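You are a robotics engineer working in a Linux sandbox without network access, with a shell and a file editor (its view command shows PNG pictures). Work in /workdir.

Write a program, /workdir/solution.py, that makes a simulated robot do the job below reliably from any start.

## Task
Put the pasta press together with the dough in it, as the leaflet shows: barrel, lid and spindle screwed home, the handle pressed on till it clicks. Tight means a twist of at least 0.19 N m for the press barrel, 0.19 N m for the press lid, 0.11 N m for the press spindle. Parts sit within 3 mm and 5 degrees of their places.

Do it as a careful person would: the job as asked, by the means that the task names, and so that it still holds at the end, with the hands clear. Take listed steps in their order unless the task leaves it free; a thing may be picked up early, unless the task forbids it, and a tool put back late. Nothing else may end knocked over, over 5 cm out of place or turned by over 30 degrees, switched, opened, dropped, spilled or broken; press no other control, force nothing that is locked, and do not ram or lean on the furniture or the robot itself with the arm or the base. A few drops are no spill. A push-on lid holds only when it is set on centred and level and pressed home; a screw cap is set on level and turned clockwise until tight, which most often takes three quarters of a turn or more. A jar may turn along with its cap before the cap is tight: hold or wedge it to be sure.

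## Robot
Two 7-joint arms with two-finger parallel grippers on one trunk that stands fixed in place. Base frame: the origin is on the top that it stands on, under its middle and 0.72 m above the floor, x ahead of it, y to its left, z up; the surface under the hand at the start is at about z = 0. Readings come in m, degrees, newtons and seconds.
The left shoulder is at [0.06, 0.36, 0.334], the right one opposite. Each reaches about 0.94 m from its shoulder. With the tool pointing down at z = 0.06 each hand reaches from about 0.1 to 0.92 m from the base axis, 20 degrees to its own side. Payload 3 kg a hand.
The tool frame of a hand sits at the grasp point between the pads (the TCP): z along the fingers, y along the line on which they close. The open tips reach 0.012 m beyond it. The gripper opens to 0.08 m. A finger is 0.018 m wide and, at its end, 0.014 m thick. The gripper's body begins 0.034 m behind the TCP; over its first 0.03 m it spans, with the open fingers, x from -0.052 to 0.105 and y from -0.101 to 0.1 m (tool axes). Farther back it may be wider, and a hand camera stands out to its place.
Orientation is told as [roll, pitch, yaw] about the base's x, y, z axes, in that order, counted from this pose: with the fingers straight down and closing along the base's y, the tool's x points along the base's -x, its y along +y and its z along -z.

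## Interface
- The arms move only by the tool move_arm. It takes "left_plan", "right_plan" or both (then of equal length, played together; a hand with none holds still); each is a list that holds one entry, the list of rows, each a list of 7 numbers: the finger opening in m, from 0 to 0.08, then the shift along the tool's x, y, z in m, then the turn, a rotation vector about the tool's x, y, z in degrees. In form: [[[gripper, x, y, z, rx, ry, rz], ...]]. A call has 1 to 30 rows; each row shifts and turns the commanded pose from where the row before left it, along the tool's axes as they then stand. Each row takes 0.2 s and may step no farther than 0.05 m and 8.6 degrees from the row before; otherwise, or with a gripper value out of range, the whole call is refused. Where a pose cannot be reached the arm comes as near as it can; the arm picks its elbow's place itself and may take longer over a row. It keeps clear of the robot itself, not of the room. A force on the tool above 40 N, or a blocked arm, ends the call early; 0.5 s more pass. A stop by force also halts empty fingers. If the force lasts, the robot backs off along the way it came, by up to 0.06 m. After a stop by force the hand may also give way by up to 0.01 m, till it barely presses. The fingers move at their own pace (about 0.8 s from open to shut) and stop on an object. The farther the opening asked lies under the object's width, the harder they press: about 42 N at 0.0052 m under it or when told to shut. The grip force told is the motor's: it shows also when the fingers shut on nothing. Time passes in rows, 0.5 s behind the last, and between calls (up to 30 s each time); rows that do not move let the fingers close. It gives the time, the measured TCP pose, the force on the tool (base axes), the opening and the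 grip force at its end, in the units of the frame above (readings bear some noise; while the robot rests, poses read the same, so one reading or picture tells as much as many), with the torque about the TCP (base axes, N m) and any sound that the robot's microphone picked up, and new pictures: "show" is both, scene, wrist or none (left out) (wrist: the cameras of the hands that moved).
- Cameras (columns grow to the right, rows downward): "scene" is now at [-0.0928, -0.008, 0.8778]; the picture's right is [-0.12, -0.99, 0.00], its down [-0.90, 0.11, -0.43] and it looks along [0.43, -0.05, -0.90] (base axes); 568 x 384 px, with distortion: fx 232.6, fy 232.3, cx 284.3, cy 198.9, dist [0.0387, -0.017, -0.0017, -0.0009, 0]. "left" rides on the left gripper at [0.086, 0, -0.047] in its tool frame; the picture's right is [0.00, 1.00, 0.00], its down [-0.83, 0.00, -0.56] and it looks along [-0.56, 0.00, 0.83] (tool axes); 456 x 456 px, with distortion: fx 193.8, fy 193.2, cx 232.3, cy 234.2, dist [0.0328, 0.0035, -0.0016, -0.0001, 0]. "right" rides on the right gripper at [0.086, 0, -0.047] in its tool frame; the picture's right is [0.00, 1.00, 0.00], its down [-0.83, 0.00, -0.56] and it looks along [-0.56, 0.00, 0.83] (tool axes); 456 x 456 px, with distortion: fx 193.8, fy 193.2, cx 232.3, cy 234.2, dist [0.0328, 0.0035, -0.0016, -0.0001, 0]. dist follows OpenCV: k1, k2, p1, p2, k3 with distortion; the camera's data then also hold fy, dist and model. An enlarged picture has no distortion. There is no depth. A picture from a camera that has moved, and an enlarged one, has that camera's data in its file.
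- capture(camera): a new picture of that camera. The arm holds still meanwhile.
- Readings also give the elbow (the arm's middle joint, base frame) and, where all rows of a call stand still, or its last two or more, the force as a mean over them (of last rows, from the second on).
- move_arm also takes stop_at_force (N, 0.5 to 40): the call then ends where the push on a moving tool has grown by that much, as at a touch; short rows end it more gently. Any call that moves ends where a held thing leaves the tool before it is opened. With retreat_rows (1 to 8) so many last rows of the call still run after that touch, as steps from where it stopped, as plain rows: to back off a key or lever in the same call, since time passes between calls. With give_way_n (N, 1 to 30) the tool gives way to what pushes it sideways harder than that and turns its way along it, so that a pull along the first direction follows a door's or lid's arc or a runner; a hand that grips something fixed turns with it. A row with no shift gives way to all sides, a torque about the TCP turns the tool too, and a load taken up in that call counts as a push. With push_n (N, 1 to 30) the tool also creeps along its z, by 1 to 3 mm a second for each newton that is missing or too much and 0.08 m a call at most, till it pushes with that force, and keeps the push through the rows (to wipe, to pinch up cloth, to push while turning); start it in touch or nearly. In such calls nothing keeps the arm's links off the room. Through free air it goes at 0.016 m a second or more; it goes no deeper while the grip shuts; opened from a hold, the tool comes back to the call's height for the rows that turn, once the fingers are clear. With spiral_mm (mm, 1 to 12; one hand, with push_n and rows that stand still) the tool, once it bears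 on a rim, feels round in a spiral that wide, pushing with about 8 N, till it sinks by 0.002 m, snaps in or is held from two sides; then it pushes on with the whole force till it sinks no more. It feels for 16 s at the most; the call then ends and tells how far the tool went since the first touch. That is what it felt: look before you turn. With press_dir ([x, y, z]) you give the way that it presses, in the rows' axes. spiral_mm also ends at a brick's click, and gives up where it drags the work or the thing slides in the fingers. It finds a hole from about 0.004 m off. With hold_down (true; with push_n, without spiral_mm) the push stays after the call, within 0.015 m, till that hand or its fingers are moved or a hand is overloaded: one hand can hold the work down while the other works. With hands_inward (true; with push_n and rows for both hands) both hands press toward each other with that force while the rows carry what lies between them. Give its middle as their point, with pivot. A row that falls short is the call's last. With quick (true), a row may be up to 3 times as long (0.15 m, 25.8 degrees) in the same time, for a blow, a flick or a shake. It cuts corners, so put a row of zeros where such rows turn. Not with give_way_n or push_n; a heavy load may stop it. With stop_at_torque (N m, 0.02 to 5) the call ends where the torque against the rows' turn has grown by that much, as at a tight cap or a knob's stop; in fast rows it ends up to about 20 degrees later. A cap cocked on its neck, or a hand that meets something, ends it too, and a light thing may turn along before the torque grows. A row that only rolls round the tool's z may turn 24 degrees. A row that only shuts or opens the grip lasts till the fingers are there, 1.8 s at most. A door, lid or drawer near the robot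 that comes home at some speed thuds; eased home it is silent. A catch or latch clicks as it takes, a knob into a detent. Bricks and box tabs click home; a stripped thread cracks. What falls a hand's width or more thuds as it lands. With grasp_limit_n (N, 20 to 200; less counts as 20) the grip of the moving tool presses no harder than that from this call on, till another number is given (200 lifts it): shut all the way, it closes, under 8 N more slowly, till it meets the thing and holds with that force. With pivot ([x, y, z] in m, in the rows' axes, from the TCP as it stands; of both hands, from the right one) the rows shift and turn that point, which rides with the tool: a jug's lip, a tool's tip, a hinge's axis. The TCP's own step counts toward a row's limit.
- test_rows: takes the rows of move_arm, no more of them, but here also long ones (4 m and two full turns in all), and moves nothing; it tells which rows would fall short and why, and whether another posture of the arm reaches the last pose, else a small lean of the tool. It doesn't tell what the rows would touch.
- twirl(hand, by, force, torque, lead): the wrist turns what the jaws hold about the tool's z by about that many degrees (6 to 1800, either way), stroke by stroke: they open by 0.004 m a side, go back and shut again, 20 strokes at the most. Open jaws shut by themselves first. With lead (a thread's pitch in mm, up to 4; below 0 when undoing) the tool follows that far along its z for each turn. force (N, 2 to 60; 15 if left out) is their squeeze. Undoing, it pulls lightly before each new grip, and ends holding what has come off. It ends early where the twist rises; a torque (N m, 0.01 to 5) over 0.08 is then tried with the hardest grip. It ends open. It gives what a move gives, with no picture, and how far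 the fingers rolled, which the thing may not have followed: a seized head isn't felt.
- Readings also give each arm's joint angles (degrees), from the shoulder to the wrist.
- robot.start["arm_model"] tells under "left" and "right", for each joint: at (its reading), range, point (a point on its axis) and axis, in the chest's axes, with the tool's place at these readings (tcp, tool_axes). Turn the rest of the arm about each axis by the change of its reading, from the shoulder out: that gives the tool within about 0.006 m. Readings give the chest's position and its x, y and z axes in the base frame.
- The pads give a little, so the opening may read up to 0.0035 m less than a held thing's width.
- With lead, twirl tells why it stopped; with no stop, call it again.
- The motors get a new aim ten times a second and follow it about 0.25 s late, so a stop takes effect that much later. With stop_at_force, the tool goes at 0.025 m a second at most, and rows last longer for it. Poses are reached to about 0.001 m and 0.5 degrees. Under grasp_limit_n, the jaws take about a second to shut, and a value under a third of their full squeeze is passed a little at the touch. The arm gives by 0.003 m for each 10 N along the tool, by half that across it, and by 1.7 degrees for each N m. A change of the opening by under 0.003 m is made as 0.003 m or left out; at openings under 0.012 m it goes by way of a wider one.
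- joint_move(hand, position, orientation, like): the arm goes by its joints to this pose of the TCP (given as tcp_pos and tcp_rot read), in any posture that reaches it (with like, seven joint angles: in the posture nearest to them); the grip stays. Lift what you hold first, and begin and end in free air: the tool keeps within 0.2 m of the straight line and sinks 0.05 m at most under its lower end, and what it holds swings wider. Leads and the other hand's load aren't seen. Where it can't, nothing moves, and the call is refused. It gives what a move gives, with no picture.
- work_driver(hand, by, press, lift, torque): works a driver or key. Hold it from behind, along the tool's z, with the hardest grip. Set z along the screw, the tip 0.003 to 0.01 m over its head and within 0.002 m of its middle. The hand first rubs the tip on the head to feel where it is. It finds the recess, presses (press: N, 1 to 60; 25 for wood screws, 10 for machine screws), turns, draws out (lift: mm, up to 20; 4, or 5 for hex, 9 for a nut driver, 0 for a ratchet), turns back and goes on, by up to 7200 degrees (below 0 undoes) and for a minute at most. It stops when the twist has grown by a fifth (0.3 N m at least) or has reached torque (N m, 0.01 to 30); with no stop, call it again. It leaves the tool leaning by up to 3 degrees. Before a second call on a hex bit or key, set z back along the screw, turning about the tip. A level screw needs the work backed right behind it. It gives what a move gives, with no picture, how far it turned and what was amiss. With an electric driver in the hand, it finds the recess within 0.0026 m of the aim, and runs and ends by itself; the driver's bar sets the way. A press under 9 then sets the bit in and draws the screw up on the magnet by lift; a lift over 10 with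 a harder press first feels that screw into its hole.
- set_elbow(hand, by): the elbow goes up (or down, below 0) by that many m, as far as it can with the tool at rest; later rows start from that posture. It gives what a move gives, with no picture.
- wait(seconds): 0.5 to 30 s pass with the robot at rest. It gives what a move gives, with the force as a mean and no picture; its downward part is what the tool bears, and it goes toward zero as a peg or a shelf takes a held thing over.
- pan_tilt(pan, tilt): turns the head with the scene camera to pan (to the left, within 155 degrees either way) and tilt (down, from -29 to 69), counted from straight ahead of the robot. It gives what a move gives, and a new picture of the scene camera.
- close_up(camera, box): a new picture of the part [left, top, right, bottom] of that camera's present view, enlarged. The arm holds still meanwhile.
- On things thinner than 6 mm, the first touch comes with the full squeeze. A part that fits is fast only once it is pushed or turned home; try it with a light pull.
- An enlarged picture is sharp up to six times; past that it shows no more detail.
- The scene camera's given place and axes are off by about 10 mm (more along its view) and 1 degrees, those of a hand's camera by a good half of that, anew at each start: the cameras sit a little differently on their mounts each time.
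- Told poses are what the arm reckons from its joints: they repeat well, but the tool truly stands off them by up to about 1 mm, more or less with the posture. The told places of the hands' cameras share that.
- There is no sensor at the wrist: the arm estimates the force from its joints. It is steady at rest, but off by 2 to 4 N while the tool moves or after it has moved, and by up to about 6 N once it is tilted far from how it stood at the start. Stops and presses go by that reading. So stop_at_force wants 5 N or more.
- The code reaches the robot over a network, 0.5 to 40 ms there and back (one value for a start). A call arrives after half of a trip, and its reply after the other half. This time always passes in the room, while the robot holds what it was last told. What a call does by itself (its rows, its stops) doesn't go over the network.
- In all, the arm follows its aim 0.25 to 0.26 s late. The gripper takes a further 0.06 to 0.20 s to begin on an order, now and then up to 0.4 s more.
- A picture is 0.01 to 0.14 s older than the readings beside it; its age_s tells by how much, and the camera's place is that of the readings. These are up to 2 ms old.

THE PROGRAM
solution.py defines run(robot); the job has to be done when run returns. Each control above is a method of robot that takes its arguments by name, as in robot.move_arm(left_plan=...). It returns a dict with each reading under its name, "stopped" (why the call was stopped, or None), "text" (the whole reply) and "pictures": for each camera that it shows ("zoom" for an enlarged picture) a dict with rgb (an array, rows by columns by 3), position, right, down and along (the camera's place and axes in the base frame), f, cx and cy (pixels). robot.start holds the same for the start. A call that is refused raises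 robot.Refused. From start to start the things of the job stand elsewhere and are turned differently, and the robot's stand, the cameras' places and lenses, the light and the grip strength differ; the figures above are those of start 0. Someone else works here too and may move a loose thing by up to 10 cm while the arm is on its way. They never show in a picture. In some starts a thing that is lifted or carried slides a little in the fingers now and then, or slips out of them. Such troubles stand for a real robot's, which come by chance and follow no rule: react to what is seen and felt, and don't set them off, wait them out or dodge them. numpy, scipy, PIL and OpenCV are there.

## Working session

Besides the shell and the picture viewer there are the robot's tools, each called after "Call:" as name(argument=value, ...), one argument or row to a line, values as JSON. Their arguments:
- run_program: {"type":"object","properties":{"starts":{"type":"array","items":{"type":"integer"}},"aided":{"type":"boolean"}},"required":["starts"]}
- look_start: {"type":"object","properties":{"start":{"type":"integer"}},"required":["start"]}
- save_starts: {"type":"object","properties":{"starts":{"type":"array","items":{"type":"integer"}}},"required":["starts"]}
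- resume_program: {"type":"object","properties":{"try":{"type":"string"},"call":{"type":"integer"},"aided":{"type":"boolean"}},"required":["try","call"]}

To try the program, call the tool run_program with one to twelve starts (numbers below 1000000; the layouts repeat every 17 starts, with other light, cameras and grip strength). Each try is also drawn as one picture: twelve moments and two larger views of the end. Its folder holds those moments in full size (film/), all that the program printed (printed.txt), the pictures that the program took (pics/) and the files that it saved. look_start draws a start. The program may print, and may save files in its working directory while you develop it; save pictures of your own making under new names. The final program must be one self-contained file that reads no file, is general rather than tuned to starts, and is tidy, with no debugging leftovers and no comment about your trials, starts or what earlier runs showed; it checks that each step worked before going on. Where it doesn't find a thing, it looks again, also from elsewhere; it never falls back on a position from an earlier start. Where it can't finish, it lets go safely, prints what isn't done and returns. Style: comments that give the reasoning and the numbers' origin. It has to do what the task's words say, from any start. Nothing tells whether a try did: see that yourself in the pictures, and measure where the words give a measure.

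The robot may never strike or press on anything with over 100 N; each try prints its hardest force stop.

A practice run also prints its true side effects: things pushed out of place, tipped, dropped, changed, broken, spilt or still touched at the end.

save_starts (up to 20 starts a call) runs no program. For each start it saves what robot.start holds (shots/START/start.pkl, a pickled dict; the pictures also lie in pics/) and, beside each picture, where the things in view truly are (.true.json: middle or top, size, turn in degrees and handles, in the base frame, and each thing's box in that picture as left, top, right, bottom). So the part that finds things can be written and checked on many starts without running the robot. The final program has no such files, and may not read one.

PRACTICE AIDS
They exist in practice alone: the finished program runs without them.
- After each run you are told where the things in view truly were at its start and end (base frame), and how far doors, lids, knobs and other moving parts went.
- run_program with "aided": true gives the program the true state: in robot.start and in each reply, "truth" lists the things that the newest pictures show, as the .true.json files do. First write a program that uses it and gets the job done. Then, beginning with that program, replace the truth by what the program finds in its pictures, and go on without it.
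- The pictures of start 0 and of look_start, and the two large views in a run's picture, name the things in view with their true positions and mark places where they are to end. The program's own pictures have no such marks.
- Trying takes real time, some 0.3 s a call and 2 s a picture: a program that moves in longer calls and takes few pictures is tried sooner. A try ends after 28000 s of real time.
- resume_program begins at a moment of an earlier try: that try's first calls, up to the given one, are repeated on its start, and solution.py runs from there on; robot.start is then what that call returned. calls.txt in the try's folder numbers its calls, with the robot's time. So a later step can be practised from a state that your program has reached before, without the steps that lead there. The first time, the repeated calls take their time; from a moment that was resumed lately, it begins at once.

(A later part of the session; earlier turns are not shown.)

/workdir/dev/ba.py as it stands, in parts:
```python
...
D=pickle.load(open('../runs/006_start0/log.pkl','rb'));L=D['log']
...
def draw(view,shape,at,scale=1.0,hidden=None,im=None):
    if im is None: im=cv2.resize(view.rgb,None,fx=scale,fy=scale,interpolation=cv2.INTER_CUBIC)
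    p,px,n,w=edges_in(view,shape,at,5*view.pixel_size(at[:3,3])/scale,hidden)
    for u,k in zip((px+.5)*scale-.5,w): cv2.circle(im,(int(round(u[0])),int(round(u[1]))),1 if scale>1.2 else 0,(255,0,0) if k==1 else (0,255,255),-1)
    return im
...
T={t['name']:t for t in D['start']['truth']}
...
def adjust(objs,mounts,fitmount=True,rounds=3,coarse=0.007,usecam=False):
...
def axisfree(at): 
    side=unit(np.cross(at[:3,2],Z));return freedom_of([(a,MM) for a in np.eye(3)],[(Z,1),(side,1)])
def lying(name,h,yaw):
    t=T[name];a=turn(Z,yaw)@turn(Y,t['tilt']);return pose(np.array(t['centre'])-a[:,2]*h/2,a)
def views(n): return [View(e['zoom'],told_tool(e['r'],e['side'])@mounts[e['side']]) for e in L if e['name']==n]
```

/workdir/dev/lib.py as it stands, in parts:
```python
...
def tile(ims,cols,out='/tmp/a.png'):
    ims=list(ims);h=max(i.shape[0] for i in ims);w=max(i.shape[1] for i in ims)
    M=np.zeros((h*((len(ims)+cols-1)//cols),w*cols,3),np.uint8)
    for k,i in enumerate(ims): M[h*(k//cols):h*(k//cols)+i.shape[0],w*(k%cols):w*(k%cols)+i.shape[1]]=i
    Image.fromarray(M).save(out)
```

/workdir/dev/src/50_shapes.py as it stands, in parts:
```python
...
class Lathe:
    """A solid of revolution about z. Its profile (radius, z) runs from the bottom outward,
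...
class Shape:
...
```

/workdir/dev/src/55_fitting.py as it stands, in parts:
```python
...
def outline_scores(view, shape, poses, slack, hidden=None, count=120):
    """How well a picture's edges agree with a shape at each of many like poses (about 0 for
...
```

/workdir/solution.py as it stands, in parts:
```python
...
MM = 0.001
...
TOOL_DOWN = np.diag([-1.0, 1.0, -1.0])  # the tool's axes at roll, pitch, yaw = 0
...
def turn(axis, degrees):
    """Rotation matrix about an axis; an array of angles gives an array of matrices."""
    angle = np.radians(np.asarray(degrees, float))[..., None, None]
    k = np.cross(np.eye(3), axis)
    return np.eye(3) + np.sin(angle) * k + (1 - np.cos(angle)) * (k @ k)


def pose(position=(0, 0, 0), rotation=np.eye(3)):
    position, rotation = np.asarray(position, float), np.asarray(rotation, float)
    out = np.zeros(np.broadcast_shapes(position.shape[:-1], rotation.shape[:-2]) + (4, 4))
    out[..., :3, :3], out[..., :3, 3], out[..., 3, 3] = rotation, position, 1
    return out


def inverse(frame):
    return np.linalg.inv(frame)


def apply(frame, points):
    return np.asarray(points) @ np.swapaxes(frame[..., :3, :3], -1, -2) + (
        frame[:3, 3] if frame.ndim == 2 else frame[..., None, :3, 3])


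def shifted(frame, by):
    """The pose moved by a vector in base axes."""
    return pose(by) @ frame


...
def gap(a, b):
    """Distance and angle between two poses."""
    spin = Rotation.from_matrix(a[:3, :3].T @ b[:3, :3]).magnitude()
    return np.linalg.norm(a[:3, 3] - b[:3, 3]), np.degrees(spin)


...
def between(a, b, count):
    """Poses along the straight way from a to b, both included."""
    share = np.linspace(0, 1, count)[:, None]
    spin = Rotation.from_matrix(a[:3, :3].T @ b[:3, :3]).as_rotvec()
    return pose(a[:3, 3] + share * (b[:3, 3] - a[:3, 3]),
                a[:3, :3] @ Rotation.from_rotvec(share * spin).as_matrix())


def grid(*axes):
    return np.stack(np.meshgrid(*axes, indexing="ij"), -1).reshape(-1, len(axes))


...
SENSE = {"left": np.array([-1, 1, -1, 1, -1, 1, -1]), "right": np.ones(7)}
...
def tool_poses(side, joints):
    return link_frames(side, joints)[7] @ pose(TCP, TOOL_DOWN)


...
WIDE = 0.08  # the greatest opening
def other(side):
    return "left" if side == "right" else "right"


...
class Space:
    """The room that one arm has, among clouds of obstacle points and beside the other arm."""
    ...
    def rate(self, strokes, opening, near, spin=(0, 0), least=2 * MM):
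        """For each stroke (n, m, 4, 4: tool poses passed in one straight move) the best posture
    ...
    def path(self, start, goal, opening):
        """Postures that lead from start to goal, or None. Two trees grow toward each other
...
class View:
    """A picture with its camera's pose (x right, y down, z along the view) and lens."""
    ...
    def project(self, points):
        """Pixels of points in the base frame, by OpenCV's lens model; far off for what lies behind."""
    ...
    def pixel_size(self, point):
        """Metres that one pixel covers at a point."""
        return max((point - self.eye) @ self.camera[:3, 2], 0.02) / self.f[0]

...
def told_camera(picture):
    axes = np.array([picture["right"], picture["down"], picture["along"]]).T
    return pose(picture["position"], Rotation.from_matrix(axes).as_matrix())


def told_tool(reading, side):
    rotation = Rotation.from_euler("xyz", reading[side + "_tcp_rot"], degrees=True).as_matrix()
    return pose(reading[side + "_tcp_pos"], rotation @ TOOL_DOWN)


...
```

```bash
cd /workdir; cat dev/src/50_shapes.py dev/src/55_fitting.py
```

```text
# -------------------------------------------------------------------- shapes
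# A shape is a few solids, given in mm. A solid tells which points lie in it, and which
# edges an eye sees on it: their points and directions, and which of them are outline.

class Lathe:
    """A solid of revolution about z. Its profile (radius, z) runs from the bottom outward,
    up the outside and back inward over the top."""

    CELL = 0.2 * MM

    def __init__(self, profile, frame=np.eye(4)):
        self.profile, self.frame = np.array(profile, float) * MM, frame
        self.low = self.profile[:, 1].min() - MM
        cells = (self.profile - [0, self.low]) / self.CELL
        self.section = np.zeros((cells.max(0).astype(int) + 6)[::-1], np.uint8)
        cv2.fillPoly(self.section, [cells.round().astype(np.int32)], 1)
        self.section = cv2.erode(self.section, np.ones((3, 3)))  # so that no edge hides itself
        radius = self.profile[:, 0].max()
        self.bounds = np.array([[-radius, -radius, self.low + MM], [radius, radius, self.profile[:, 1].max()]])
        along = unit(np.roll(self.profile, -1, 0) - self.profile)
        self.normals = np.c_[along[:, 1], -along[:, 0]]

    def holds(self, points):
        column = np.minimum(np.hypot(points[..., 0], points[..., 1]) / self.CELL, self.section.shape[1] - 1)
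        row = np.clip((points[..., 2] - self.low) / self.CELL, 0, self.section.shape[0] - 1)
        return self.section[row.round().astype(int), column.round().astype(int)] > 0

    def edges(self, eye, step):
        found = []
        for i, (radius, z) in enumerate(self.profile):
            if radius > 0:
                angle = np.linspace(0, 2 * np.pi, int(2 * np.pi * radius / step) + 4, endpoint=False)
                out = np.c_[np.cos(angle), np.sin(angle), 0 * angle]
                points = radius * out + z * Z
                facing = [((eye - points) * (r * out + h * Z)).sum(1) > 0 for r, h in self.normals[[i - 1, i]]]
                seen = facing[0] | facing[1]
                found.append((points[seen], np.cross(Z, out)[seen], (facing[0] ^ facing[1])[seen]))
            # The two lines along which the eye grazes the outer face that starts here.
            (r, h), end = self.normals[i], self.profile[(i + 1) % len(self.profile)]
            count = int(abs(end[1] - z) / step + 0.3)
            if r > 0.5 and count:
                cosine = (radius - h / r * (eye[2] - z)) / max(np.hypot(*eye[:2]), 1e-6)
                for sign in (-1, 1) if abs(cosine) < 1 else ():
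                    angle = np.arctan2(eye[1], eye[0]) + sign * np.arccos(cosine)
                    out = np.array([np.cos(angle), np.sin(angle), 0])
                    found.append(line(radius * out + z * Z, end[0] * out + end[1] * Z, count, True))
        return found


class Block:
    """A box between two corners; rounded edges stand back from the sharp ones by inset."""

    def __init__(self, low, high, inset=0.0, frame=np.eye(4)):
        self.bounds, self.inset, self.frame = np.array([low, high], float) * MM, inset * MM, frame

    def holds(self, points):
        skin = self.inset + 0.2 * MM
        return ((points > self.bounds[0] + skin) & (points < self.bounds[1] - skin)).all(-1)

    def edges(self, eye, step):
        found, inner = [], self.bounds + [[self.inset], [-self.inset]]
        for along, ends in itertools.product(range(3), itertools.product((0, 1), repeat=2)):
            across = [(along + 1) % 3, (along + 2) % 3]
            facing = [(eye[k] > self.bounds[e, k]) == e for k, e in zip(across, ends)]
            if any(facing):
                both = inner.copy()
                both[:, across] = inner[list(ends), across]
                count = int((both[1, along] - both[0, along]) / step) + 1
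                found.append(line(*both, count, not all(facing)))
        return found


def line(start, end, count, outline):
    share = (np.arange(count)[:, None] + 0.5) / count
    return start + share * (end - start), np.tile(unit(end - start), (count, 1)), np.full(count, outline)


class Shape:
    def __init__(self, *solids):
        self.solids = solids
        corners = np.vstack([apply(s.frame, grid(*s.bounds.T)) for s in solids])
        self.bounds = np.array([corners.min(0), corners.max(0)])
        self.middle = self.bounds.mean(0)
        self.reach = np.linalg.norm(np.ptp(self.bounds, axis=0)) / 2

    def holds(self, points):
        return np.any([s.holds(apply(inverse(s.frame), points)) for s in self.solids], 0)

    def hides(self, points, eye):
        """Which of the points does the shape hide from the eye?"""
        toward = unit(eye - points)
        # Steps of 0.3 mm at first, for an edge's own lip, and longer ones farther off.
        steps = 0.5 * MM + np.linspace(0.02, 1, 45) ** 1.7 * min(2 * self.reach, 0.12)
        return self.holds(points[:, None] + steps[:, None] * toward[:, None]).any(1)

    def edges(self, eye, step):
        """Points, directions and outline flags of the edges in sight, in the shape's frame."""
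        found = [(apply(s.frame, p), d @ s.frame[:3, :3].T, o)
                 for s in self.solids for p, d, o in s.edges(apply(inverse(s.frame), eye), step)]
        points, directions, outline = (np.concatenate(column) for column in zip(*found))
        seen = ~self.hides(points, eye)
        return points[seen], directions[seen], outline[seen]

    def cloud(self, step=4 * MM):
        """Points that fill the shape, for keeping clear of it."""
        clouds = []
        for s in self.solids:
            points = grid(*[np.linspace(a + MM / 2, b - MM / 2, int((b - a) / step) + 2) for a, b in s.bounds.T])
            rims = [p for eye in (*np.eye(3), *-np.eye(3)) for p, _, _ in s.edges(eye, step)]
            clouds.append(apply(s.frame, np.vstack([points[s.holds(points)], *rims])))
        cloud = np.vstack(clouds)
        return cloud[np.unique((cloud / step * 1.5).round(), axis=0, return_index=True)[1]]


# ------------------------------------------------- fitting shapes to pictures

def edge_strength(view, pixels, normals, offsets, blur):
    """How much of an edge there is (0 to 1) at offsets along each point's normal."""
    along = normals[:, ::-1] * [1, -1]
    spots = pixels[:, None] + offsets[:, None] * normals[:, None]
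    half = max(blur, 1.0) * normals[:, None]
    step = np.mean([view.colours(spots + aside + half, blur) - view.colours(spots + aside - half, blur)
                    for aside in np.array([-1.5, 0, 1.5])[:, None, None, None] * blur * along[:, None]], 0)
    return 1.5 * np.linalg.norm(step, axis=-1) / np.sqrt(3) / EDGE_STEP


def edges_in(view, shape, at, step, hidden=None):
    """A shape's edge points that a picture shows: in the base frame, as pixels with their
    normals, and with their weights (an outline is surer to show than a crease)."""
    points, directions, outline = shape.edges(apply(inverse(at), view.eye), step)
    points, directions = apply(at, points), directions @ at[:3, :3].T
    pixels = view.project(points)
    along = view.project(points + 0.1 * MM * directions) - pixels
    seen = view.shows(pixels) & (np.linalg.norm(along, axis=1) * view.pixel_size(at[:3, 3]) > 0.02 * MM)
    if hidden is not None:
        seen &= ~hidden(view, points)
    return points[seen], pixels[seen], unit(along[seen])[:, ::-1] * [1, -1], np.where(outline[seen], 1.0, 0.4)


def edge_peaks(view, pixels, normals, reach, blur):
    """The edges within reach (pixels) along each normal: their offsets and worth, (n, m) each."""
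    spacing = max(blur, 1.0) / 2
    offsets = np.arange(-int(reach / spacing) - 1, int(reach / spacing) + 2) * spacing
    strength = edge_strength(view, pixels, normals, offsets, blur)
    before, middle, after = strength[:, :-2], strength[:, 1:-1], strength[:, 2:]
    peak = (middle > before) & (middle >= after)
    exact = (before - after) / np.minimum(before - 2 * middle + after, -1e-6) / 2
    return offsets[1:-1] + spacing * np.clip(exact, -0.5, 0.5), saturated(middle) * peak


def pulled(offsets, worth, expected, spread):
    """Where the edges near the expected offsets draw each point, and how firmly (0 to 1)."""
    share = worth * np.exp(-0.5 * ((offsets - expected[:, None]) / spread) ** 2)
    total = share.sum(1)
    return (share * offsets).sum(1) / np.maximum(total, 1e-9), total / (total + 0.25)


def outline_scores(view, shape, poses, slack, hidden=None, count=120):
    """How well a picture's edges agree with a shape at each of many like poses (about 0 for
    none, up to 1), forgiving errors of slack m. The first pose settles which edges show."""
    size = view.pixel_size(apply(poses[0], shape.middle))
    points, _, normals, weights = edges_in(view, shape, poses[0], max(shape.reach / 14, 2 * size), hidden)
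    if len(points) < 8:
        return np.zeros(len(poses))
    some = np.linspace(0, len(points) - 1, min(count, len(points))).astype(int)
    pixels = view.project(apply(poses, apply(inverse(poses[0]), points[some])))
    x, y = normals[some].T
    agreement = sampled(view.edge_field(slack / size), pixels) * np.c_[x * x - y * y, 2 * x * y]
    return (agreement.sum(-1) * view.shows(pixels)) @ weights[some] / weights[some].sum()


def twisted(at, middle, six):
    """The pose moved by a shift and a small turn about a point, both in base axes."""
    return pose(middle) @ nudge(six) @ pose(-middle) @ at


def refine(view, shape, at, freedom, reach, hidden=None):
    """Draw a shape's edges onto the picture's from up to reach m off. Each row of freedom is a
    motion (shift, turn about the shape's middle) of the size that is to be expected.
    Gives the pose and the share of its edges that the picture then bears out."""
    moved = np.zeros(len(freedom))
    middle = apply(at, shape.middle)
    size = view.pixel_size(middle)
    stages = max(int(np.log2(max(reach / size / 2.5, 1)) + 2.5), 2)
    for span in np.geomspace(max(reach / size, 2.5), 2.5, stages):
        blur = max(0.7, span / 6)
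        points, pixels, normals, weights = edges_in(view, shape, at, max(shape.reach / 30, 2 * size), hidden)
        if len(points) < 12:
            return at, 0.0
        offsets, worth = edge_peaks(view, pixels, normals, span, blur)
        slopes = np.array([((view.project(points + 0.01 * (f[:3] + np.cross(f[3:], points - middle))) - pixels)
                            * normals).sum(1) / 0.01 for f in freedom]).T
        step = np.zeros(len(freedom))
        for spread in np.geomspace(span / 2, max(span / 5, 0.7), 6):
            target, firm = pulled(offsets, worth, slopes @ step, spread)
            # Neighbouring points err alike: all of them together count as 40 measurements.
            weighted = slopes.T * weights * firm * 40 / len(points) / spread ** 2
            step = np.linalg.solve(weighted @ slopes + np.eye(len(freedom)), weighted @ target - moved)
        at, moved = twisted(at, middle, step @ freedom), moved + step
        middle = apply(at, shape.middle)
    near = np.abs(offsets - (slopes @ step)[:, None]) < max(1.2, 0.25 * MM / size)
    return at, float((worth * near).max(1) @ weights / weights.sum())


def freedom_of(shifts=(), turns=()):
    """Rows for refine from (direction, m) and (axis, degrees) pairs."""
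    return np.array([[*(d * np.asarray(v)), 0, 0, 0] for v, d in shifts]
                    + [[0, 0, 0, *(np.radians(d) * np.asarray(v))] for v, d in turns])
```

```bash
cd /workdir; cat dev/py dev/lib.py dev/ba.py dev/collect1.py dev/xp.py
```

```text
#!/bin/bash
cd /workdir/dev; PYTHONPATH=/workdir/dev:$PYTHONPATH exec python3 "$@"
import glob,os,pickle,json,time
_d=os.path.dirname(os.path.abspath(__file__))
for _f in sorted(glob.glob(_d+'/src/*.py')): exec(compile(open(_f).read(),_f,'exec'))
np.set_printoptions(precision=4,suppress=True,linewidth=200)
from PIL import Image
def tile(ims,cols,out='/tmp/a.png'):
    ims=list(ims);h=max(i.shape[0] for i in ims);w=max(i.shape[1] for i in ims)
    M=np.zeros((h*((len(ims)+cols-1)//cols),w*cols,3),np.uint8)
    for k,i in enumerate(ims): M[h*(k//cols):h*(k//cols)+i.shape[0],w*(k%cols):w*(k%cols)+i.shape[1]]=i
    Image.fromarray(M).save(out)
from lib import *
from scipy.optimize import least_squares
D=pickle.load(open('../runs/006_start0/log.pkl','rb'));L=D['log']
NOM=pose([0.0857,0,-0.0475],Rotation.from_matrix([[0,-0.827,-0.5622],[1,0,0],[0,-0.5622,0.827]]).as_matrix())
def draw(view,shape,at,scale=1.0,hidden=None,im=None):
    if im is None: im=cv2.resize(view.rgb,None,fx=scale,fy=scale,interpolation=cv2.INTER_CUBIC)
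    p,px,n,w=edges_in(view,shape,at,5*view.pixel_size(at[:3,3])/scale,hidden)
    for u,k in zip((px+.5)*scale-.5,w): cv2.circle(im,(int(round(u[0])),int(round(u[1]))),1 if scale>1.2 else 0,(255,0,0) if k==1 else (0,255,255),-1)
    return im
def rz(name,side_mount,at,rr,zz,sel=None):
    "edge evidence for circles (r,z) about the axis of at"
    S=np.zeros((len(zz),len(rr)));N=0
    for e in L:
        if e['name']!=name: continue
        v=View(e['zoom'],told_tool(e['r'],e['side'])@side_mount[e['side']])
        a=np.radians(np.arange(0,360,4));out=np.c_[np.cos(a),np.sin(a),0*a]
        G=grid(zz,rr)*MM;P=apply(at,(G[:,None,1:]*out+G[:,None,:1]*Z).reshape(-1,3));Tn=np.tile(np.cross(Z,out),(len(G),1))@at[:3,:3].T
        px=v.project(P);n=unit(v.project(P+1e-4*Tn)-px)[:,::-1]*[1,-1]
        s=saturated(1.5*np.linalg.norm(v.colours(px+n*.7)-v.colours(px-n*.7),axis=1)/1.73/14)*v.shows(px)
        S+=s.reshape(len(zz),len(rr),-1).mean(2);N+=1
    return S/N
T={t['name']:t for t in D['start']['truth']}
def tilted(t):
    return pose(t['centre'],turn(Z,t['yaw'])@turn(Y,t['tilt']))
def corr(v,sh,at,coarse,reach):
    "per-view free fit, then the edge correspondences in the shape's frame"
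    if coarse:
        cx,cy=v.camera[:3,0],v.camera[:3,1];G=grid(*[np.arange(-coarse,coarse+1e-6,0.0005)]*2);G=np.vstack([[0,0],G])
        poses=pose(G[:,:1]*cx+G[:,1:]*cy)@at
        at=poses[np.argmax(outline_scores(v,sh,poses,0.0008))]
    at,q=refine(v,sh,at,freedom_of([(a,0.003) for a in np.eye(3)]),reach)
    p,px,n,w=edges_in(v,sh,at,0.0012)
    off,worth=edge_peaks(v,px,n,4,0.7);t,firm=pulled(off,worth,np.zeros(len(p)),1.5)
    return apply(inverse(at),p),px+t[:,None]*n,n,w*firm,q,at
def basis(profile,p):
    "weights of the profile's vertices for lathe points"
    P=np.array(profile,float)*MM;rzp=np.c_[np.hypot(p[:,0],p[:,1]),p[:,2]];A=P;B=np.roll(P,-1,0)
    s=np.clip(((rzp[:,None]-A)*(B-A)).sum(-1)/np.maximum(((B-A)**2).sum(-1),1e-12),0,1)
    d=np.linalg.norm(A+s[...,None]*(B-A)-rzp[:,None],axis=-1);k=d.argmin(1);W=np.zeros((len(p),len(P)));r=np.arange(len(p))
    W[r,k]=1-s[r,k];W[r,(k+1)%len(P)]+=s[r,k];return W
def adjust(objs,mounts,fitmount=True,rounds=3,coarse=0.007,usecam=False):
    "objs: name -> dict(f=profile function, p=params, at=pose, free=twists)"
    for rnd in range(rounds):
        data=[]
        for e in L:
            if e['name'] not in objs: continue
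            o=objs[e['name']];tool=told_tool(e['r'],e['side'])
            if usecam: tool[:3,3]=e['zoom']['position']-tool[:3,:3]@NOM[:3,3]
            v=View(e['zoom'],tool@mounts[e['side']])
            prof=o['f'](o['p']);p,t,n,w,q,_=corr(v,Shape(Lathe(prof)),o['at'],coarse if rnd==0 else 0,0.0008)
            data.append((e,v,tool,basis(prof,p),unit(p*[1,1,0]),t,n,np.sqrt(w),q))
        names=list(objs)
        def unpack(x):
            m={s:mounts[s]@nudge(x[6*i:6*i+6]*MM*np.array([1,1,1,10,10,10])*fitmount) for i,s in enumerate(['left','right'])};k=15;O={}
            for n in names:
                o=objs[n];a=len(o['p']);b=len(o['free'])
                O[n]=(o['p']+x[k:k+a],twisted(o['at'],o['at'][:3,3],x[k+a:k+a+b]@o['free']));k+=a+b
            return m,O,x[12:15]*MM,k
        def res(x,per=False):
            m,O,off,_=unpack(x);out=[]
            for e,v,tool,W,rad,t,n,w,q in data:
                p,at=O[e['name']];rzp=W@(np.array(objs[e['name']]['f'](p))*MM)
                v.camera=pose(off*(1 if e['side']=='left' else -1)/2)@tool@m[e['side']];v.eye=v.camera[:3,3]
                out.append(((v.project(apply(at,rzp[:,:1]*rad+rzp[:,1:]*Z))-t)*n).sum(1)*w*v.pixel_size(at[:3,3])/MM)
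            return out if per else np.concatenate(out+[x*0.03])
        k=unpack(np.zeros(500))[3]
        r=least_squares(res,np.zeros(k),loss='soft_l1',f_scale=0.3);per=res(r.x,True)
        m,O,off,_=unpack(r.x);mounts.update(m)
        for n in names: objs[n]['p'],objs[n]['at']=O[n]
    print('rms',np.sqrt(np.mean(np.concatenate(per)**2)),'left-right',off*1000)
    print('rms per view',np.round([np.sqrt(np.mean(a**2)) for a in per],2));print('q',np.round([d[-1] for d in data],2))
    for n in names: print(n,objs[n]['p'].round(2),objs[n]['at'][:3,3],objs[n]['at'][:3,2])
    for s in mounts: d=inverse(NOM)@mounts[s];print(s,mounts[s][:3,3]*1000,Rotation.from_matrix(d[:3,:3]).as_rotvec(degrees=True))
XY=freedom_of([(X,MM),(Y,MM)])
mounts=pickle.load(open('mounts0.pkl','rb'))
def axisfree(at): 
    side=unit(np.cross(at[:3,2],Z));return freedom_of([(a,MM) for a in np.eye(3)],[(Z,1),(side,1)])
def lying(name,h,yaw):
    t=T[name];a=turn(Z,yaw)@turn(Y,t['tilt']);return pose(np.array(t['centre'])-a[:,2]*h/2,a)
def views(n): return [View(e['zoom'],told_tool(e['r'],e['side'])@mounts[e['side']]) for e in L if e['name']==n]
import pickle
def run(robot):
    st={'r':robot.start};log=[]
    truth=robot.start['truth']
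    pts=[]
    for t in truth:
        c=np.array(t['centre']);s=np.array(t['size'])
        if t['tilt']>45: s=np.array([s[2],s[2],s[0]])
        P=grid(*[np.linspace(-a/2,a/2,int(a/0.008)+2) for a in s])
        if 'leaflet' in t['name']: P=P[P[:,2]<P[:,1]+0.01]
        pts.append(P@turn(Z,t['yaw']).T+c)
    pts.append(grid(np.arange(.18,.5,.01),np.arange(-.5,-.28,.01),np.arange(0,.09,.01)))
    pts=np.vstack(pts)
    J=lambda s:np.array(st['r'][s+'_joint angles'])
    def goq(side,sp,q):
        way=sp.path(J(side),q,0.08)
        if way is None: print('no path');return False
        a=J(side)
        for b in way:
            n=int(np.abs(b-a).max()/60)+1
            for k in range(1,n+1):
                qq=a+(b-a)*k/n;T=tool_poses(side,qq)[0]
                try:
                    st['r']=robot.joint_move(hand=side,position=T[:3,3].tolist(),orientation=Rotation.from_matrix(T[:3,:3]@TOOL_DOWN).as_euler('xyz',degrees=True).tolist(),like=qq.tolist())
                except robot.Refused as e:
                    print('refused',qq.round(),e);return False
                if np.abs(J(side)-qq).max()>2 or st['r']['stopped']: print('dev',qq.round(),J(side),st['r']['stopped'])
            a=b
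        return True
    def go(side,T):
        sp=Space(side,pts,J(other(side)))
        m,q=sp.rate(T[None,None],0.08,J(side),least=0.012)
        if not np.isfinite(m[0]): return False
        return goq(side,sp,q[0])
    def shot(side,name,X,rad):
        pic=robot.capture(camera=side)['pictures'][side]
        v=View(pic,told_camera(pic));u=v.project(X);w=rad/v.pixel_size(X)
        w=max(w,38);u=np.clip(u,w,455-w)
        z=robot.close_up(camera=side,box=[int(u[0]-w),int(u[1]-w),int(u[0]-w)+int(2*w),int(u[1]-w)+int(2*w)])['pictures']['zoom']
        log.append(dict(name=name,side=side,r={k:v for k,v in st['r'].items() if k!='pictures'},pic=pic,zoom=z))
    T={t['name']:t for t in truth}
    park={'left':pose([0.3,0.55,0.4],TOOL_DOWN),'right':pose([0.3,-0.55,0.4],TOOL_DOWN)}
    go('right',park['right'])
    for side,names in [('left',['bronze pasta die','press piston','press barrel','pasta dough','pasta press stand','press lid']),('right',['press piston','pasta press stand','press spindle','press handle','spindle holder'])]:
        go(side,pose([0.3,0.0,0.28],turn(Z,180*0)@TOOL_DOWN))
        for w in [0.05,0.02,0.08]:
            st['r']=robot.move_arm(**{side+'_plan':[[[w,0,0,0,0,0,0]]*2]})
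            tl=told_tool(st['r'],side)
            for sg in (-1,1): shot(side,'finger',apply(tl,[0,sg*(w/2+0.008),-0.004]),0.024)
            shot(side,'fingers',apply(tl,[0,0,-0.004]),w/2+0.028)
        for n in names:
            c=np.array(T[n]['centre']);rad=max(T[n]['size'])*0.68
            if 'stand' in n: c[2]=0.105;rad=0.032
            k=0
            for i,yaw in enumerate(range(0,360,45)):
                tilt=[0,25,-25,35][i%4]
                R=turn(Z,yaw)@TOOL_DOWN@turn(Y,-tilt)
                d=0.075+rad*0.8+(0.03 if tilt>0 else 0)
                if not go(side,pose(c-R@[0.005,0,d],R)): continue
                shot(side,n,c,rad);k+=1
                if 'stand' in n and i%2==0: shot(side,'standall',c-[0,0,.04],0.125)
            print(side,n,k,st['r']['t'])
        go(side,park[side])
    pickle.dump(dict(log=log,start=robot.start),open('log.pkl','wb'))
import numpy as np, pickle
from scipy.spatial.transform import Rotation as Rot
from PIL import Image
R0=np.diag([-1.,1,-1])
E=lambda r,p,y:Rot.from_euler('xyz',[r,p,y],degrees=True).as_matrix()@R0
class X:
    def __init__(s,robot): s.robot=robot;s.r=robot.start;s.log=[]
    def pose(s,h):
        r=s.r; return np.array(r[h+'_tcp_pos']), E(*r[h+'_tcp_rot'])
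    def rows(s,h,p,R,g):
        p0,Ra=s.pose(h); p=np.array(p)
        rv=Rot.from_matrix(Ra.T@R).as_rotvec()
        n=int(max(np.linalg.norm(p-p0)/0.04,np.degrees(np.linalg.norm(rv))/8,0))+1
        rows=[];Rc=Ra
        for i in range(n):
            rows.append([float(x) for x in [g,*(Rc.T@(p-p0)/n),*np.degrees(rv/n)]]);Rc=Rc@Rot.from_rotvec(rv/n).as_matrix()
        return rows
    def mv(s,h,rows,**k):
        s.r=s.robot.move_arm(**{h+'_plan':[rows]},**k);return s.r
    def show(s,h,tag=''):
        r=s.r;print(tag,h,r['t'],r[h+'_tcp_pos'],r[h+'_tcp_rot'],r[h+'_joint angles'],'F',r[h+'_ft_force'],'T',r[h+'_wrist_torque'],'w',r[h+'_gripper_width'],r[h+'_gripper_force'],r['stopped'])
    def go(s,h,p,R,g=0.08,**k):
        rows=s.rows(h,p,R,g)
        for i in range(0,len(rows),30): s.mv(h,rows[i:i+30],**k)
        s.show(h,np.round(p,4))
    def zoom(s,cam,X,rad,name):
        pic=s.robot.capture(camera=cam)['pictures'][cam]
        d=np.array(X)-pic['position'];z=d@pic['along']
        u,v=pic['cx']+pic['f']*(d@pic['right'])/z,pic['cy']+pic['f']*(d@pic['down'])/z;w=rad*pic['f']/z
        r=s.robot.close_up(camera=cam,box=[int(max(0,u-w)),int(max(0,v-w)),int(min(455,u+w)),int(min(455,v+w))])
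        z=r['pictures']['zoom'];Image.fromarray(z['rgb']).save(name+'.png');s.log.append((name,cam,s.r,pic,z));return z
    def cap(s,cam,name):
        pic=s.robot.capture(camera=cam)['pictures'][cam];Image.fromarray(pic['rgb']).save(name+'.png');s.log.append((name,cam,s.r,pic,None));return pic
```

View /workdir/start0/pics/000_scene.png

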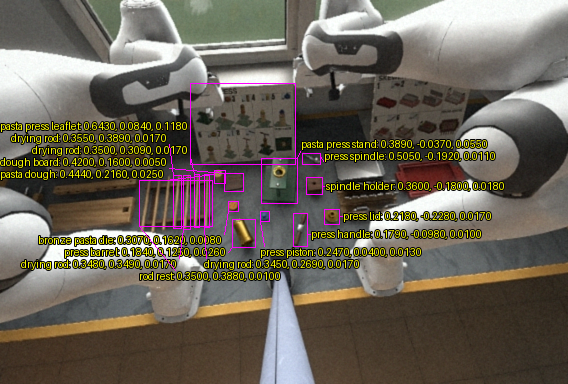

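```bash
cd /workdir/dev; cat > t1.py <<'E'
from ba import *
for t in D['start']['truth']: print(t)
print([ (e['name'],e['side']) for e in L])
E
./py t1.py; nproc; free -g; python3 -c "import numpy,scipy,cv2;print(numpy.__version__,scipy.__version__,cv2.__version__)"
```

```text
{'name': 'pasta press stand', 'centre': [0.389, -0.037, 0.055], 'size': [0.17, 0.14, 0.11], 'yaw': -11.0, 'tilt': 0, 'foot_top_z': [0.0, 0.11]}
{'name': 'bronze pasta die', 'centre': [0.307, 0.162, 0.008], 'size': [0.038, 0.038, 0.016], 'yaw': 10.0, 'tilt': 0, 'foot_top_z': [0.0, 0.016]}
{'name': 'pasta dough', 'centre': [0.444, 0.216, 0.025], 'size': [0.035, 0.035, 0.05], 'yaw': -94.0, 'tilt': 0, 'foot_top_z': [0.0, 0.05]}
{'name': 'press piston', 'centre': [0.247, 0.04, 0.013], 'size': [0.038, 0.038, 0.026], 'yaw': 76.0, 'tilt': 0, 'foot_top_z': [0.0, 0.026]}
{'name': 'press barrel', 'centre': [0.184, 0.125, 0.026], 'size': [0.054, 0.054, 0.095], 'yaw': 20.0, 'tilt': 93, 'foot_top_z': [-0.004, 0.055]}
{'name': 'press lid', 'centre': [0.218, -0.228, 0.017], 'size': [0.055, 0.055, 0.034], 'yaw': 100.0, 'tilt': 0, 'foot_top_z': [0.0, 0.034]}
{'name': 'press spindle', 'centre': [0.505, -0.192, 0.011], 'size': [0.026, 0.026, 0.094], 'yaw': 117.0, 'tilt': 84, 'foot_top_z': [-0.011, 0.032]}
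{'name': 'press handle', 'centre': [0.179, -0.098, 0.01], 'size': [0.14, 0.022, 0.019], 'yaw': 156.0, 'tilt': 0, 'foot_top_z': [0.0, 0.019]}
{'name': 'pasta press leaflet', 'centre': [0.643, 0.084, 0.118], 'size': [0.42, 0.235, 0.236], 'yaw': -92.0, 'tilt': 0, 'foot_top_z': [0.0, 0.236]}
{'name': 'dough board', 'centre': [0.42, 0.16, 0.005], 'size': [0.075, 0.075, 0.01], 'yaw': -86.0, 'tilt': 0, 'foot_top_z': [0.0, 0.01]}
{'name': 'drying rod', 'centre': [0.345, 0.269, 0.017], 'size': [0.01, 0.24, 0.01], 'yaw': -90.0, 'tilt': 11, 'foot_top_z': [0.011, 0.023]}
{'name': 'drying rod', 'centre': [0.35, 0.309, 0.017], 'size': [0.01, 0.24, 0.01], 'yaw': -90.0, 'tilt': 11, 'foot_top_z': [0.011, 0.023]}
{'name': 'spindle holder', 'centre': [0.36, -0.18, 0.018], 'size': [0.06, 0.06, 0.036], 'yaw': -90.0, 'tilt': 0, 'foot_top_z': [0.0, 0.036]}
{'name': 'drying rod', 'centre': [0.348, 0.349, 0.017], 'size': [0.01, 0.24, 0.01], 'yaw': -90.0, 'tilt': 11, 'foot_top_z': [0.011, 0.023]}
{'name': 'drying rod', 'centre': [0.355, 0.389, 0.017], 'size': [0.01, 0.24, 0.01], 'yaw': -90.0, 'tilt': 11, 'foot_top_z': [0.011, 0.023]}
{'name': 'rod rest', 'centre': [0.35, 0.388, 0.01], 'size': [0.27, 0.174, 0.019], 'yaw': -90.0, 'tilt': 0, 'foot_top_z': [0.0, 0.019]}
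[('finger', 'left'), ('finger', 'left'), ('fingers', 'left'), ('finger', 'left'), ('finger', 'left'), ('fingers', 'left'), ('finger', 'left'), ('finger', 'left'), ('fingers', 'left'), ('bronze pasta die', 'left'), ('bronze pasta die', 'left'), ('press piston', 'left'), ('press piston', 'left'), ('press piston', 'left'), ('press piston', 'left'), ('press piston', 'left'), ('press barrel', 'left'), ('press barrel', 'left'), ('press barrel', 'left'), ('pasta dough', 'left'), ('pasta dough', 'left'), ('pasta dough', 'left'), ('pasta dough', 'left'), ('pasta dough', 'left'), ('pasta dough', 'left'), ('pasta dough', 'left'), ('pasta dough', 'left'), ('pasta press stand', 'left'), ('standall', 'left'), ('pasta press stand', 'left'), ('pasta press stand', 'left'), ('standall', 'left'), ('pasta press stand', 'left'), ('pasta press stand', 'left'), ('standall', 'left'), ('pasta press stand', 'left'), ('pasta press stand', 'left'), ('standall', 'left'), ('pasta press stand', 'left'), ('press lid', 'left'), ('press lid', 'left'), ('press lid', 'left'), ('press lid', 'left'), ('finger', 'right'), ('finger', 'right'), ('fingers', 'right'), ('finger', 'right'), ('finger', 'right'), ('fingers', 'right'), ('finger', 'right'), ('finger', 'right'), ('fingers', 'right'), ('press piston', 'right'), ('press piston', 'right'), ('press piston', 'right'), ('press piston', 'right'), ('pasta press stand', 'right'), ('standall', 'right'), ('pasta press stand', 'right'), ('pasta press stand', 'right'), ('standall', 'right'), ('pasta press stand', 'right'), ('pasta press stand', 'right'), ('standall', 'right'), ('pasta press stand', 'right'), ('pasta press stand', 'right'), ('standall', 'right'), ('pasta press stand', 'right'), ('press spindle', 'right'), ('press spindle', 'right'), ('press spindle',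 'right'), ('press spindle', 'right'), ('press spindle', 'right'), ('press spindle', 'right'), ('press spindle', 'right'), ('press handle', 'right'), ('press handle', 'right'), ('press handle', 'right'), ('press handle', 'right'), ('press handle', 'right'), ('spindle holder', 'right'), ('spindle holder', 'right'), ('spindle holder', 'right'), ('spindle holder', 'right'), ('spindle holder', 'right'), ('spindle holder', 'right')]
2
               total        used        free      shared  buff/cache   available
Mem:               3           0           3           0           0           3
Swap:              0           0           0
2.3.5 1.16.1 4.12.0
```

```bash
cd /workdir/dev; cat > t2.py <<'E'
from ba import *
def spindle(p):
    rs,z1,rh,z2=p
    return [(0,0),(rs-1,0),(rs,1),(rs,z1),(rh-.8,z1),(rh,z1+.8),(rh,z2-.8),(rh-.8,z2),(0,z2)]
best=None
p0=np.array([5.9,68,13,82.])
sh=Shape(Lathe(spindle(p0)))
V=views('press spindle')
for yaw in list(range(0,360,5)):
    at=lying('press spindle',0.094,yaw)
    s=sum(outline_scores(v,sh,at[None],0.002)[0] for v in V)
    if best is None or s>best[0]: best=(s,yaw)
print(best)
at=lying('press spindle',0.094,best[1])
objs={'press spindle':dict(f=spindle,p=p0,at=at,free=axisfree(at))}
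adjust(objs,mounts,fitmount=False,rounds=4,coarse=0.004)
o=objs['press spindle']
pickle.dump((o['p'],o['at']),open('/tmp/sp.pkl','wb'))
sh=Shape(Lathe(spindle(o['p'])))
tile([draw(v,sh,o['at']) for v in V[:6]],3)
E
./py t2.py
```

```text
(np.float64(2.2222708563345233), 225)
rms 0.23369830260165775 left-right [ 0.0152 -0.0237 -0.0019]
rms per view [0.24 0.38 0.21 0.18 0.18 0.22 0.2 ]
q [0.27 0.29 0.3  0.29 0.31 0.3  0.26]
press spindle [ 5.38 69.17 12.85 81.68] [ 0.5383 -0.1596  0.0052] [-0.7079 -0.6982  0.1063]
left [ 79.0175   2.21   -44.2432] [ 0.6946 -0.5953  0.474 ]
right [ 78.9921   2.1686 -49.0902] [ 0.4719  0.1212 -0.2366]
```

View /tmp/a.png

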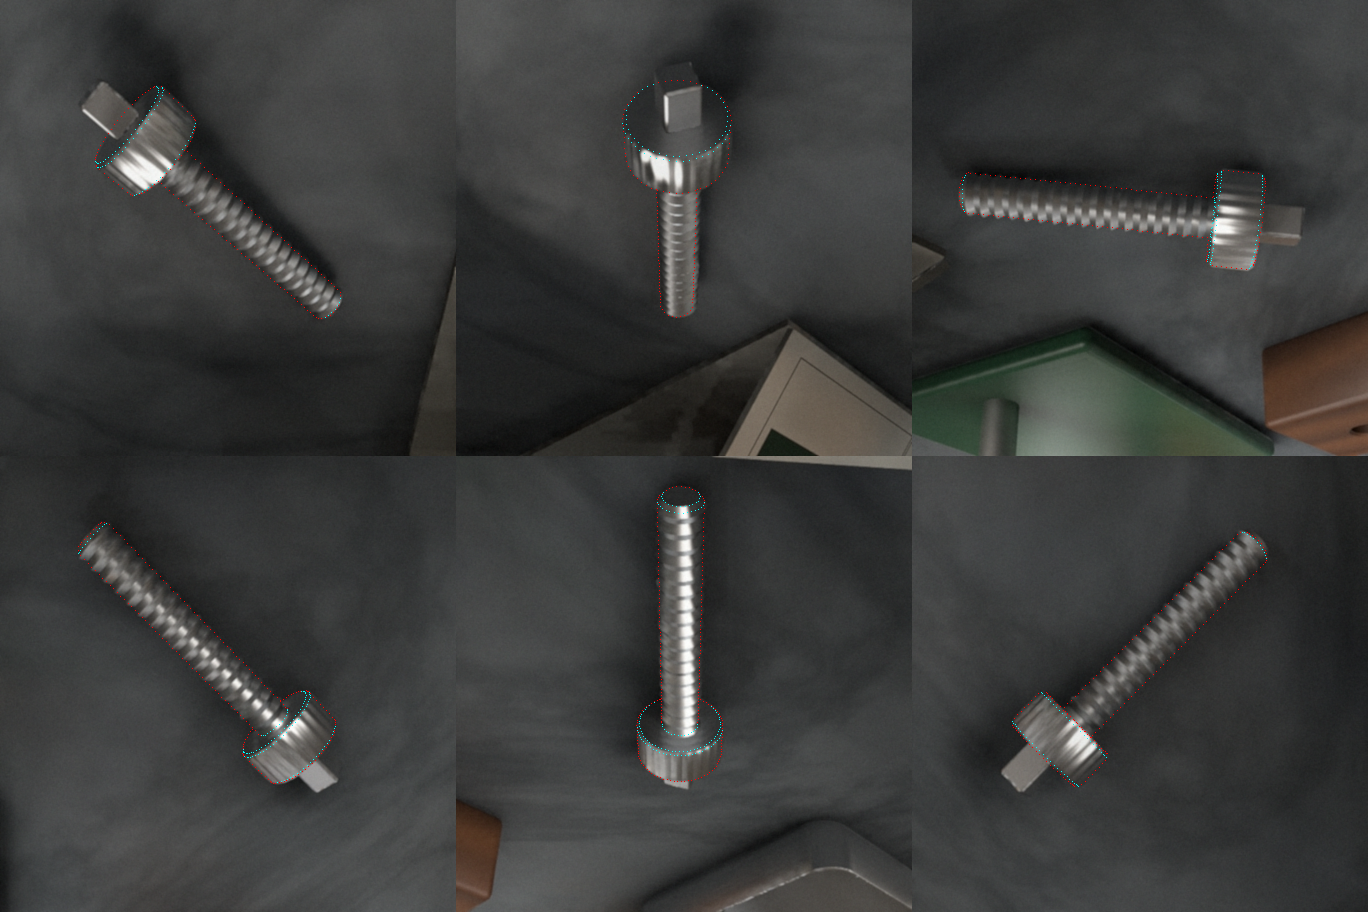

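```bash
cd /workdir/dev; cat > src/60_arm.py <<'E'
# ---------------------------------------------------------------------- arms

class Trouble(Exception):
    """A step did not go as it should. The job takes it up again from a fresh look."""


class Link:
    """The line to the robot; it keeps the newest readings."""

    def __init__(self, robot):
        self.robot, self.reading = robot, robot.start

    def call(self, control, **arguments):
        reply = getattr(self.robot, control)(**arguments)
        if "left_tcp_pos" in reply:
            self.reading = reply
        return reply


class Arm:
    JOINT_LEG = 60  # degrees: over no more than this, joint_move keeps to the straight way in joint angles

    def __init__(self, link, side):
        self.link, self.side = link, side
        self.asked = self.opening  # every row repeats the opening that was last asked for
        self.held = None

    def read(self, name):
        return np.array(self.link.reading[f"{self.side}_{name}"])

    tool = property(lambda self: told_tool(self.link.reading, self.side))
    joints = property(lambda self: self.read("joint angles"))
    opening = property(lambda self: float(self.read("gripper_width")))
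    force = property(lambda self: self.read("ft_force"))
    torque = property(lambda self: self.read("wrist_torque"))

    def play(self, steps, **options):
        """Rows from (shift, turn) steps in tool axes. Tells why the call was stopped, if it was."""
        rows = [[float(self.asked), *map(float, step)] for step in steps]
        for i in range(0, len(rows), 30):
            reply = self.link.call("move_arm", **{self.side + "_plan": [rows[i:i + 30]]}, **options)
            if reply["stopped"]:
                return reply["stopped"]
        return None

    def slide(self, goal, pace=0.025, **options):
        """A straight move at pace m a row."""
        distance, angle = gap(self.tool, goal)
        way = between(self.tool, goal, int(max(distance / pace, angle / 6)) + 2)
        steps = inverse(way[:-1]) @ way[1:]
        return self.play(np.c_[steps[:, :3, 3], Rotation.from_matrix(steps[:, :3, :3]).as_rotvec(degrees=True)],
                         **options)

    def settle(self, goal, within=0.5 * MM, pace=0.025):
        """A straight move through free air; the arm stops up to 1 mm short, so the rest is added."""
        for _ in range(4):
            distance, angle = gap(self.tool, goal)
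            if distance < within and angle < within / MM:
                return
            stopped = self.slide(goal, pace)
            if stopped:
                raise Trouble(f"the {self.side} arm was stopped: {stopped}")
        if gap(self.tool, goal)[0] > within + 2 * MM:
            raise Trouble(f"the {self.side} arm falls short")

    def jaws(self, opening, **options):
        self.asked = float(np.clip(opening, 0, WIDE))
        self.play(np.zeros((2, 6)), **options)

    def swing(self, way):
        """Go through the postures by joint moves. False where the robot refuses one."""
        last = self.joints
        for posture in way:
            count = int(np.abs(posture - last).max() / self.JOINT_LEG) + 1
            for joints in np.linspace(last, posture, count + 1)[1:]:
                tool = tool_poses(self.side, joints)[0]
                angles = Rotation.from_matrix(tool[:3, :3] @ TOOL_DOWN).as_euler("xyz", degrees=True)
                try:
                    reply = self.link.call("joint_move", hand=self.side, position=tool[:3, 3].tolist(),
                                           orientation=angles.tolist(), like=joints.tolist())
                except self.link.robot.Refused:
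                    return False
                if reply["stopped"]:
                    raise Trouble(f"the {self.side} arm was stopped: {reply['stopped']}")
            last = posture
        return True


E
cat > phys.py <<'E'
import pickle
def boxes(truth,skip=()):
    pts=[]
    for t in truth:
        if t['name'] in skip: continue
        c=np.array(t['centre']);s=np.array(t['size'])
        if t['tilt']>45: s=np.array([s[2],s[2],s[0]])*.8
        P=grid(*[np.linspace(-a/2,a/2,int(a/0.008)+2) for a in s])
        if 'leaflet' in t['name']: P=P[P[:,2]<P[:,1]+0.01]
        if 'stand' in t['name']: P=P[(P[:,2]<-0.04)|((np.abs(P[:,1])<0.03)&(P[:,2]<0.05))]
        pts.append(P@turn(Z,t['yaw']).T+c)
    pts.append(grid(np.arange(.18,.5,.01),np.arange(-.5,-.28,.01),np.arange(0,.09,.01)))
    return np.vstack(pts)
def grasp(h,tilt,yaw=0,depth=0):
    R=turn(Z,yaw)@turn(Y,tilt)@TOOL_DOWN
    return pose(h*Z+R[:,2]*depth,R)
def back(T,d): return T@pose([0,0,-d])
class Ph:
    def __init__(s,robot):
        s.link=Link(robot);s.A={k:Arm(s.link,k) for k in ('left','right')};s.robot=robot
        s.T={t['name']:t for t in pickle.load(open('/workdir/runs/006_start0/log.pkl','rb'))['start']['truth']} if 0 else {t['name']:t for t in TRUTH}
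        s.gone=set();s.extra=np.zeros((0,3));s.n=0
    def space(s,side,skip=(),load=None,extra=True):
        return Space(side,np.vstack([boxes(TRUTH,set(skip)|s.gone),s.extra if extra else np.zeros((0,3))]),s.A[other(side)].joints,load)
    def go(s,side,strokes,skip=(),op=0.08,load=None,spin=(0,0),extra=True):
        a=s.A[side];m,q=s.space(side,skip,None,extra).rate(np.array(strokes),op,a.joints,spin)
        for i in np.argsort(-m):
            if not np.isfinite(m[i]): break
            way=s.space(side,(),load).path(a.joints,q[i],op)
            if way and a.swing(way):
                a.settle(strokes[i][0]);print('go',side,i,round(m[i],2),q[i].round());return strokes[i]
        raise Exception('no way')
    def say(s,side,tag):
        a=s.A[side];r=s.link.reading
        print(f"{tag:14s} t{r['t']} p{a.tool[:3,3].round(4)} rot{r[side+'_tcp_rot']} F{a.force} T{a.torque} w{a.opening} g{a.read('gripper_force')} q7 {a.joints[6]} stop {r['stopped']}")
    def text(s): print('   >>',' | '.join(l for l in s.link.reading['text'].split('\n') if not l.startswith(('left_','right_','chest','head','t:')))[:700])
    def shot(s,cam,P,rad,name):
        pic=s.robot.capture(camera=cam)['pictures'][cam]
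        v=View(pic,told_camera(pic));u=v.project(np.array(P));w=max(rad/v.pixel_size(np.array(P)),38);u=np.clip(u,w,v.size-1-w)
        z=s.robot.close_up(camera=cam,box=[int(u[0]-w),int(u[1]-w),int(u[0]-w)+int(2*w),int(u[1]-w)+int(2*w)])['pictures']['zoom']
        s.n+=1;cv2.imwrite(f'z{name}.png',z['rgb'][...,::-1])
        pickle.dump(dict(side=cam,r={k:v for k,v in s.link.reading.items() if k!='pictures'},pic=pic,zoom=z),open(f'z{name}.pkl','wb'))
    def park(s,side): s.go(side,[[pose([0.3,0.5*SENSE[side][0]*-1,0.4],TOOL_DOWN)]])
    def pick(s,side,name,grasps,op,close,limit=40,lift=0.08):
        a=s.A[side];a.jaws(op)
        st=s.go(side,[[back(g,0.07),back(g,0.03),g] for g in grasps],[name],op)
        a.settle(st[-1]);a.jaws(close,grasp_limit_n=limit);a.play(np.zeros((3,6)));s.say(side,'gripped');s.gone.add(name)
        a.slide(shifted(st[-1],lift*Z));s.say(side,'lifted');return st[-1]
    def lower(s,side,goal,f=6):
        a=s.A[side];a.settle(shifted(goal,0.012*Z),0.0003);s.say(side,'above');a.slide(shifted(goal,-0.004*Z),0.002,stop_at_force=f);s.say(side,'touch');print('     goal',goal[:3,3]);s.text()
    def leave(s,side,op,d=0.06):
        a=s.A[side];a.jaws(op);a.slide(back(a.tool,d))
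YAWS=range(0,360,30)
RING=np.array([0.389,-0.037,0])
E
cat > t3.py <<'E'
from ba import *
open('truth0.py','w').write('TRUTH='+repr(D['start']['truth'])+'\n')
E
./py t3.py
cat > e1.py <<'E'
def run(robot):
    s=Ph(robot);T=s.T;L=s.A['left']
    s.park('right')
    c=np.array(T['bronze pasta die']['centre'])*[1,1,0]
    s.pick('left','bronze pasta die',[pose(c)@grasp(0.02,0,y) for y in YAWS],0.06,0,lift=0.15)
    s.shot('left',L.tool[:3,3]-[0,0,.01],0.04,'die_held')
    goals=[pose(RING+0.1021*Z)@grasp(0.02,0,y) for y in YAWS]
    st=s.go('left',[[shifted(g,0.05*Z),g] for g in goals],['pasta press stand'],0.04)
    s.lower('left',st[-1]);s.shot('left',RING+0.11*Z,0.04,'die_in');s.leave('left',0.06)
    s.shot('left',RING+0.11*Z,0.04,'die_left')
    t=T['press barrel'];R=turn(Z,t['yaw'])@turn(Y,t['tilt']);at=pose(np.array(t['centre'])-R[:,2]*0.0475,R)
    G=grasp(0.065,-50)
    g=s.pick('left','press barrel',[at@G],0.075,0,limit=60,lift=0.12)
    s.shot('left',apply(L.tool@inverse(G),[0,0,.04]),0.07,'barrel_held')
    goals=[pose(RING+0.1*Z,turn(Z,y))@G for y in YAWS]
    load=np.c_[apply(inverse(G),np.array([[0,0,z] for z in (0.02,0.05,0.08)])),[0.032]*3]
    st=s.go('left',[[shifted(g,0.06*Z),g] for g in goals],['pasta press stand'],0.05,load)
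    L.settle(shifted(st[-1],0.025*Z));s.shot('left',RING+0.14*Z,0.07,'barrel_over')
    s.lower('left',st[-1]);s.shot('left',RING+0.14*Z,0.07,'barrel_on');s.leave('left',0.075)
    s.shot('left',RING+0.14*Z,0.07,'barrel_left')
    print([t for t in s.link.call('capture',camera='left')['truth'] if 'barrel' in t['name'] or 'die' in t['name']])
E
cat src/*.py truth0.py phys.py e1.py > ../solution.py
```

```text
(no output)
```

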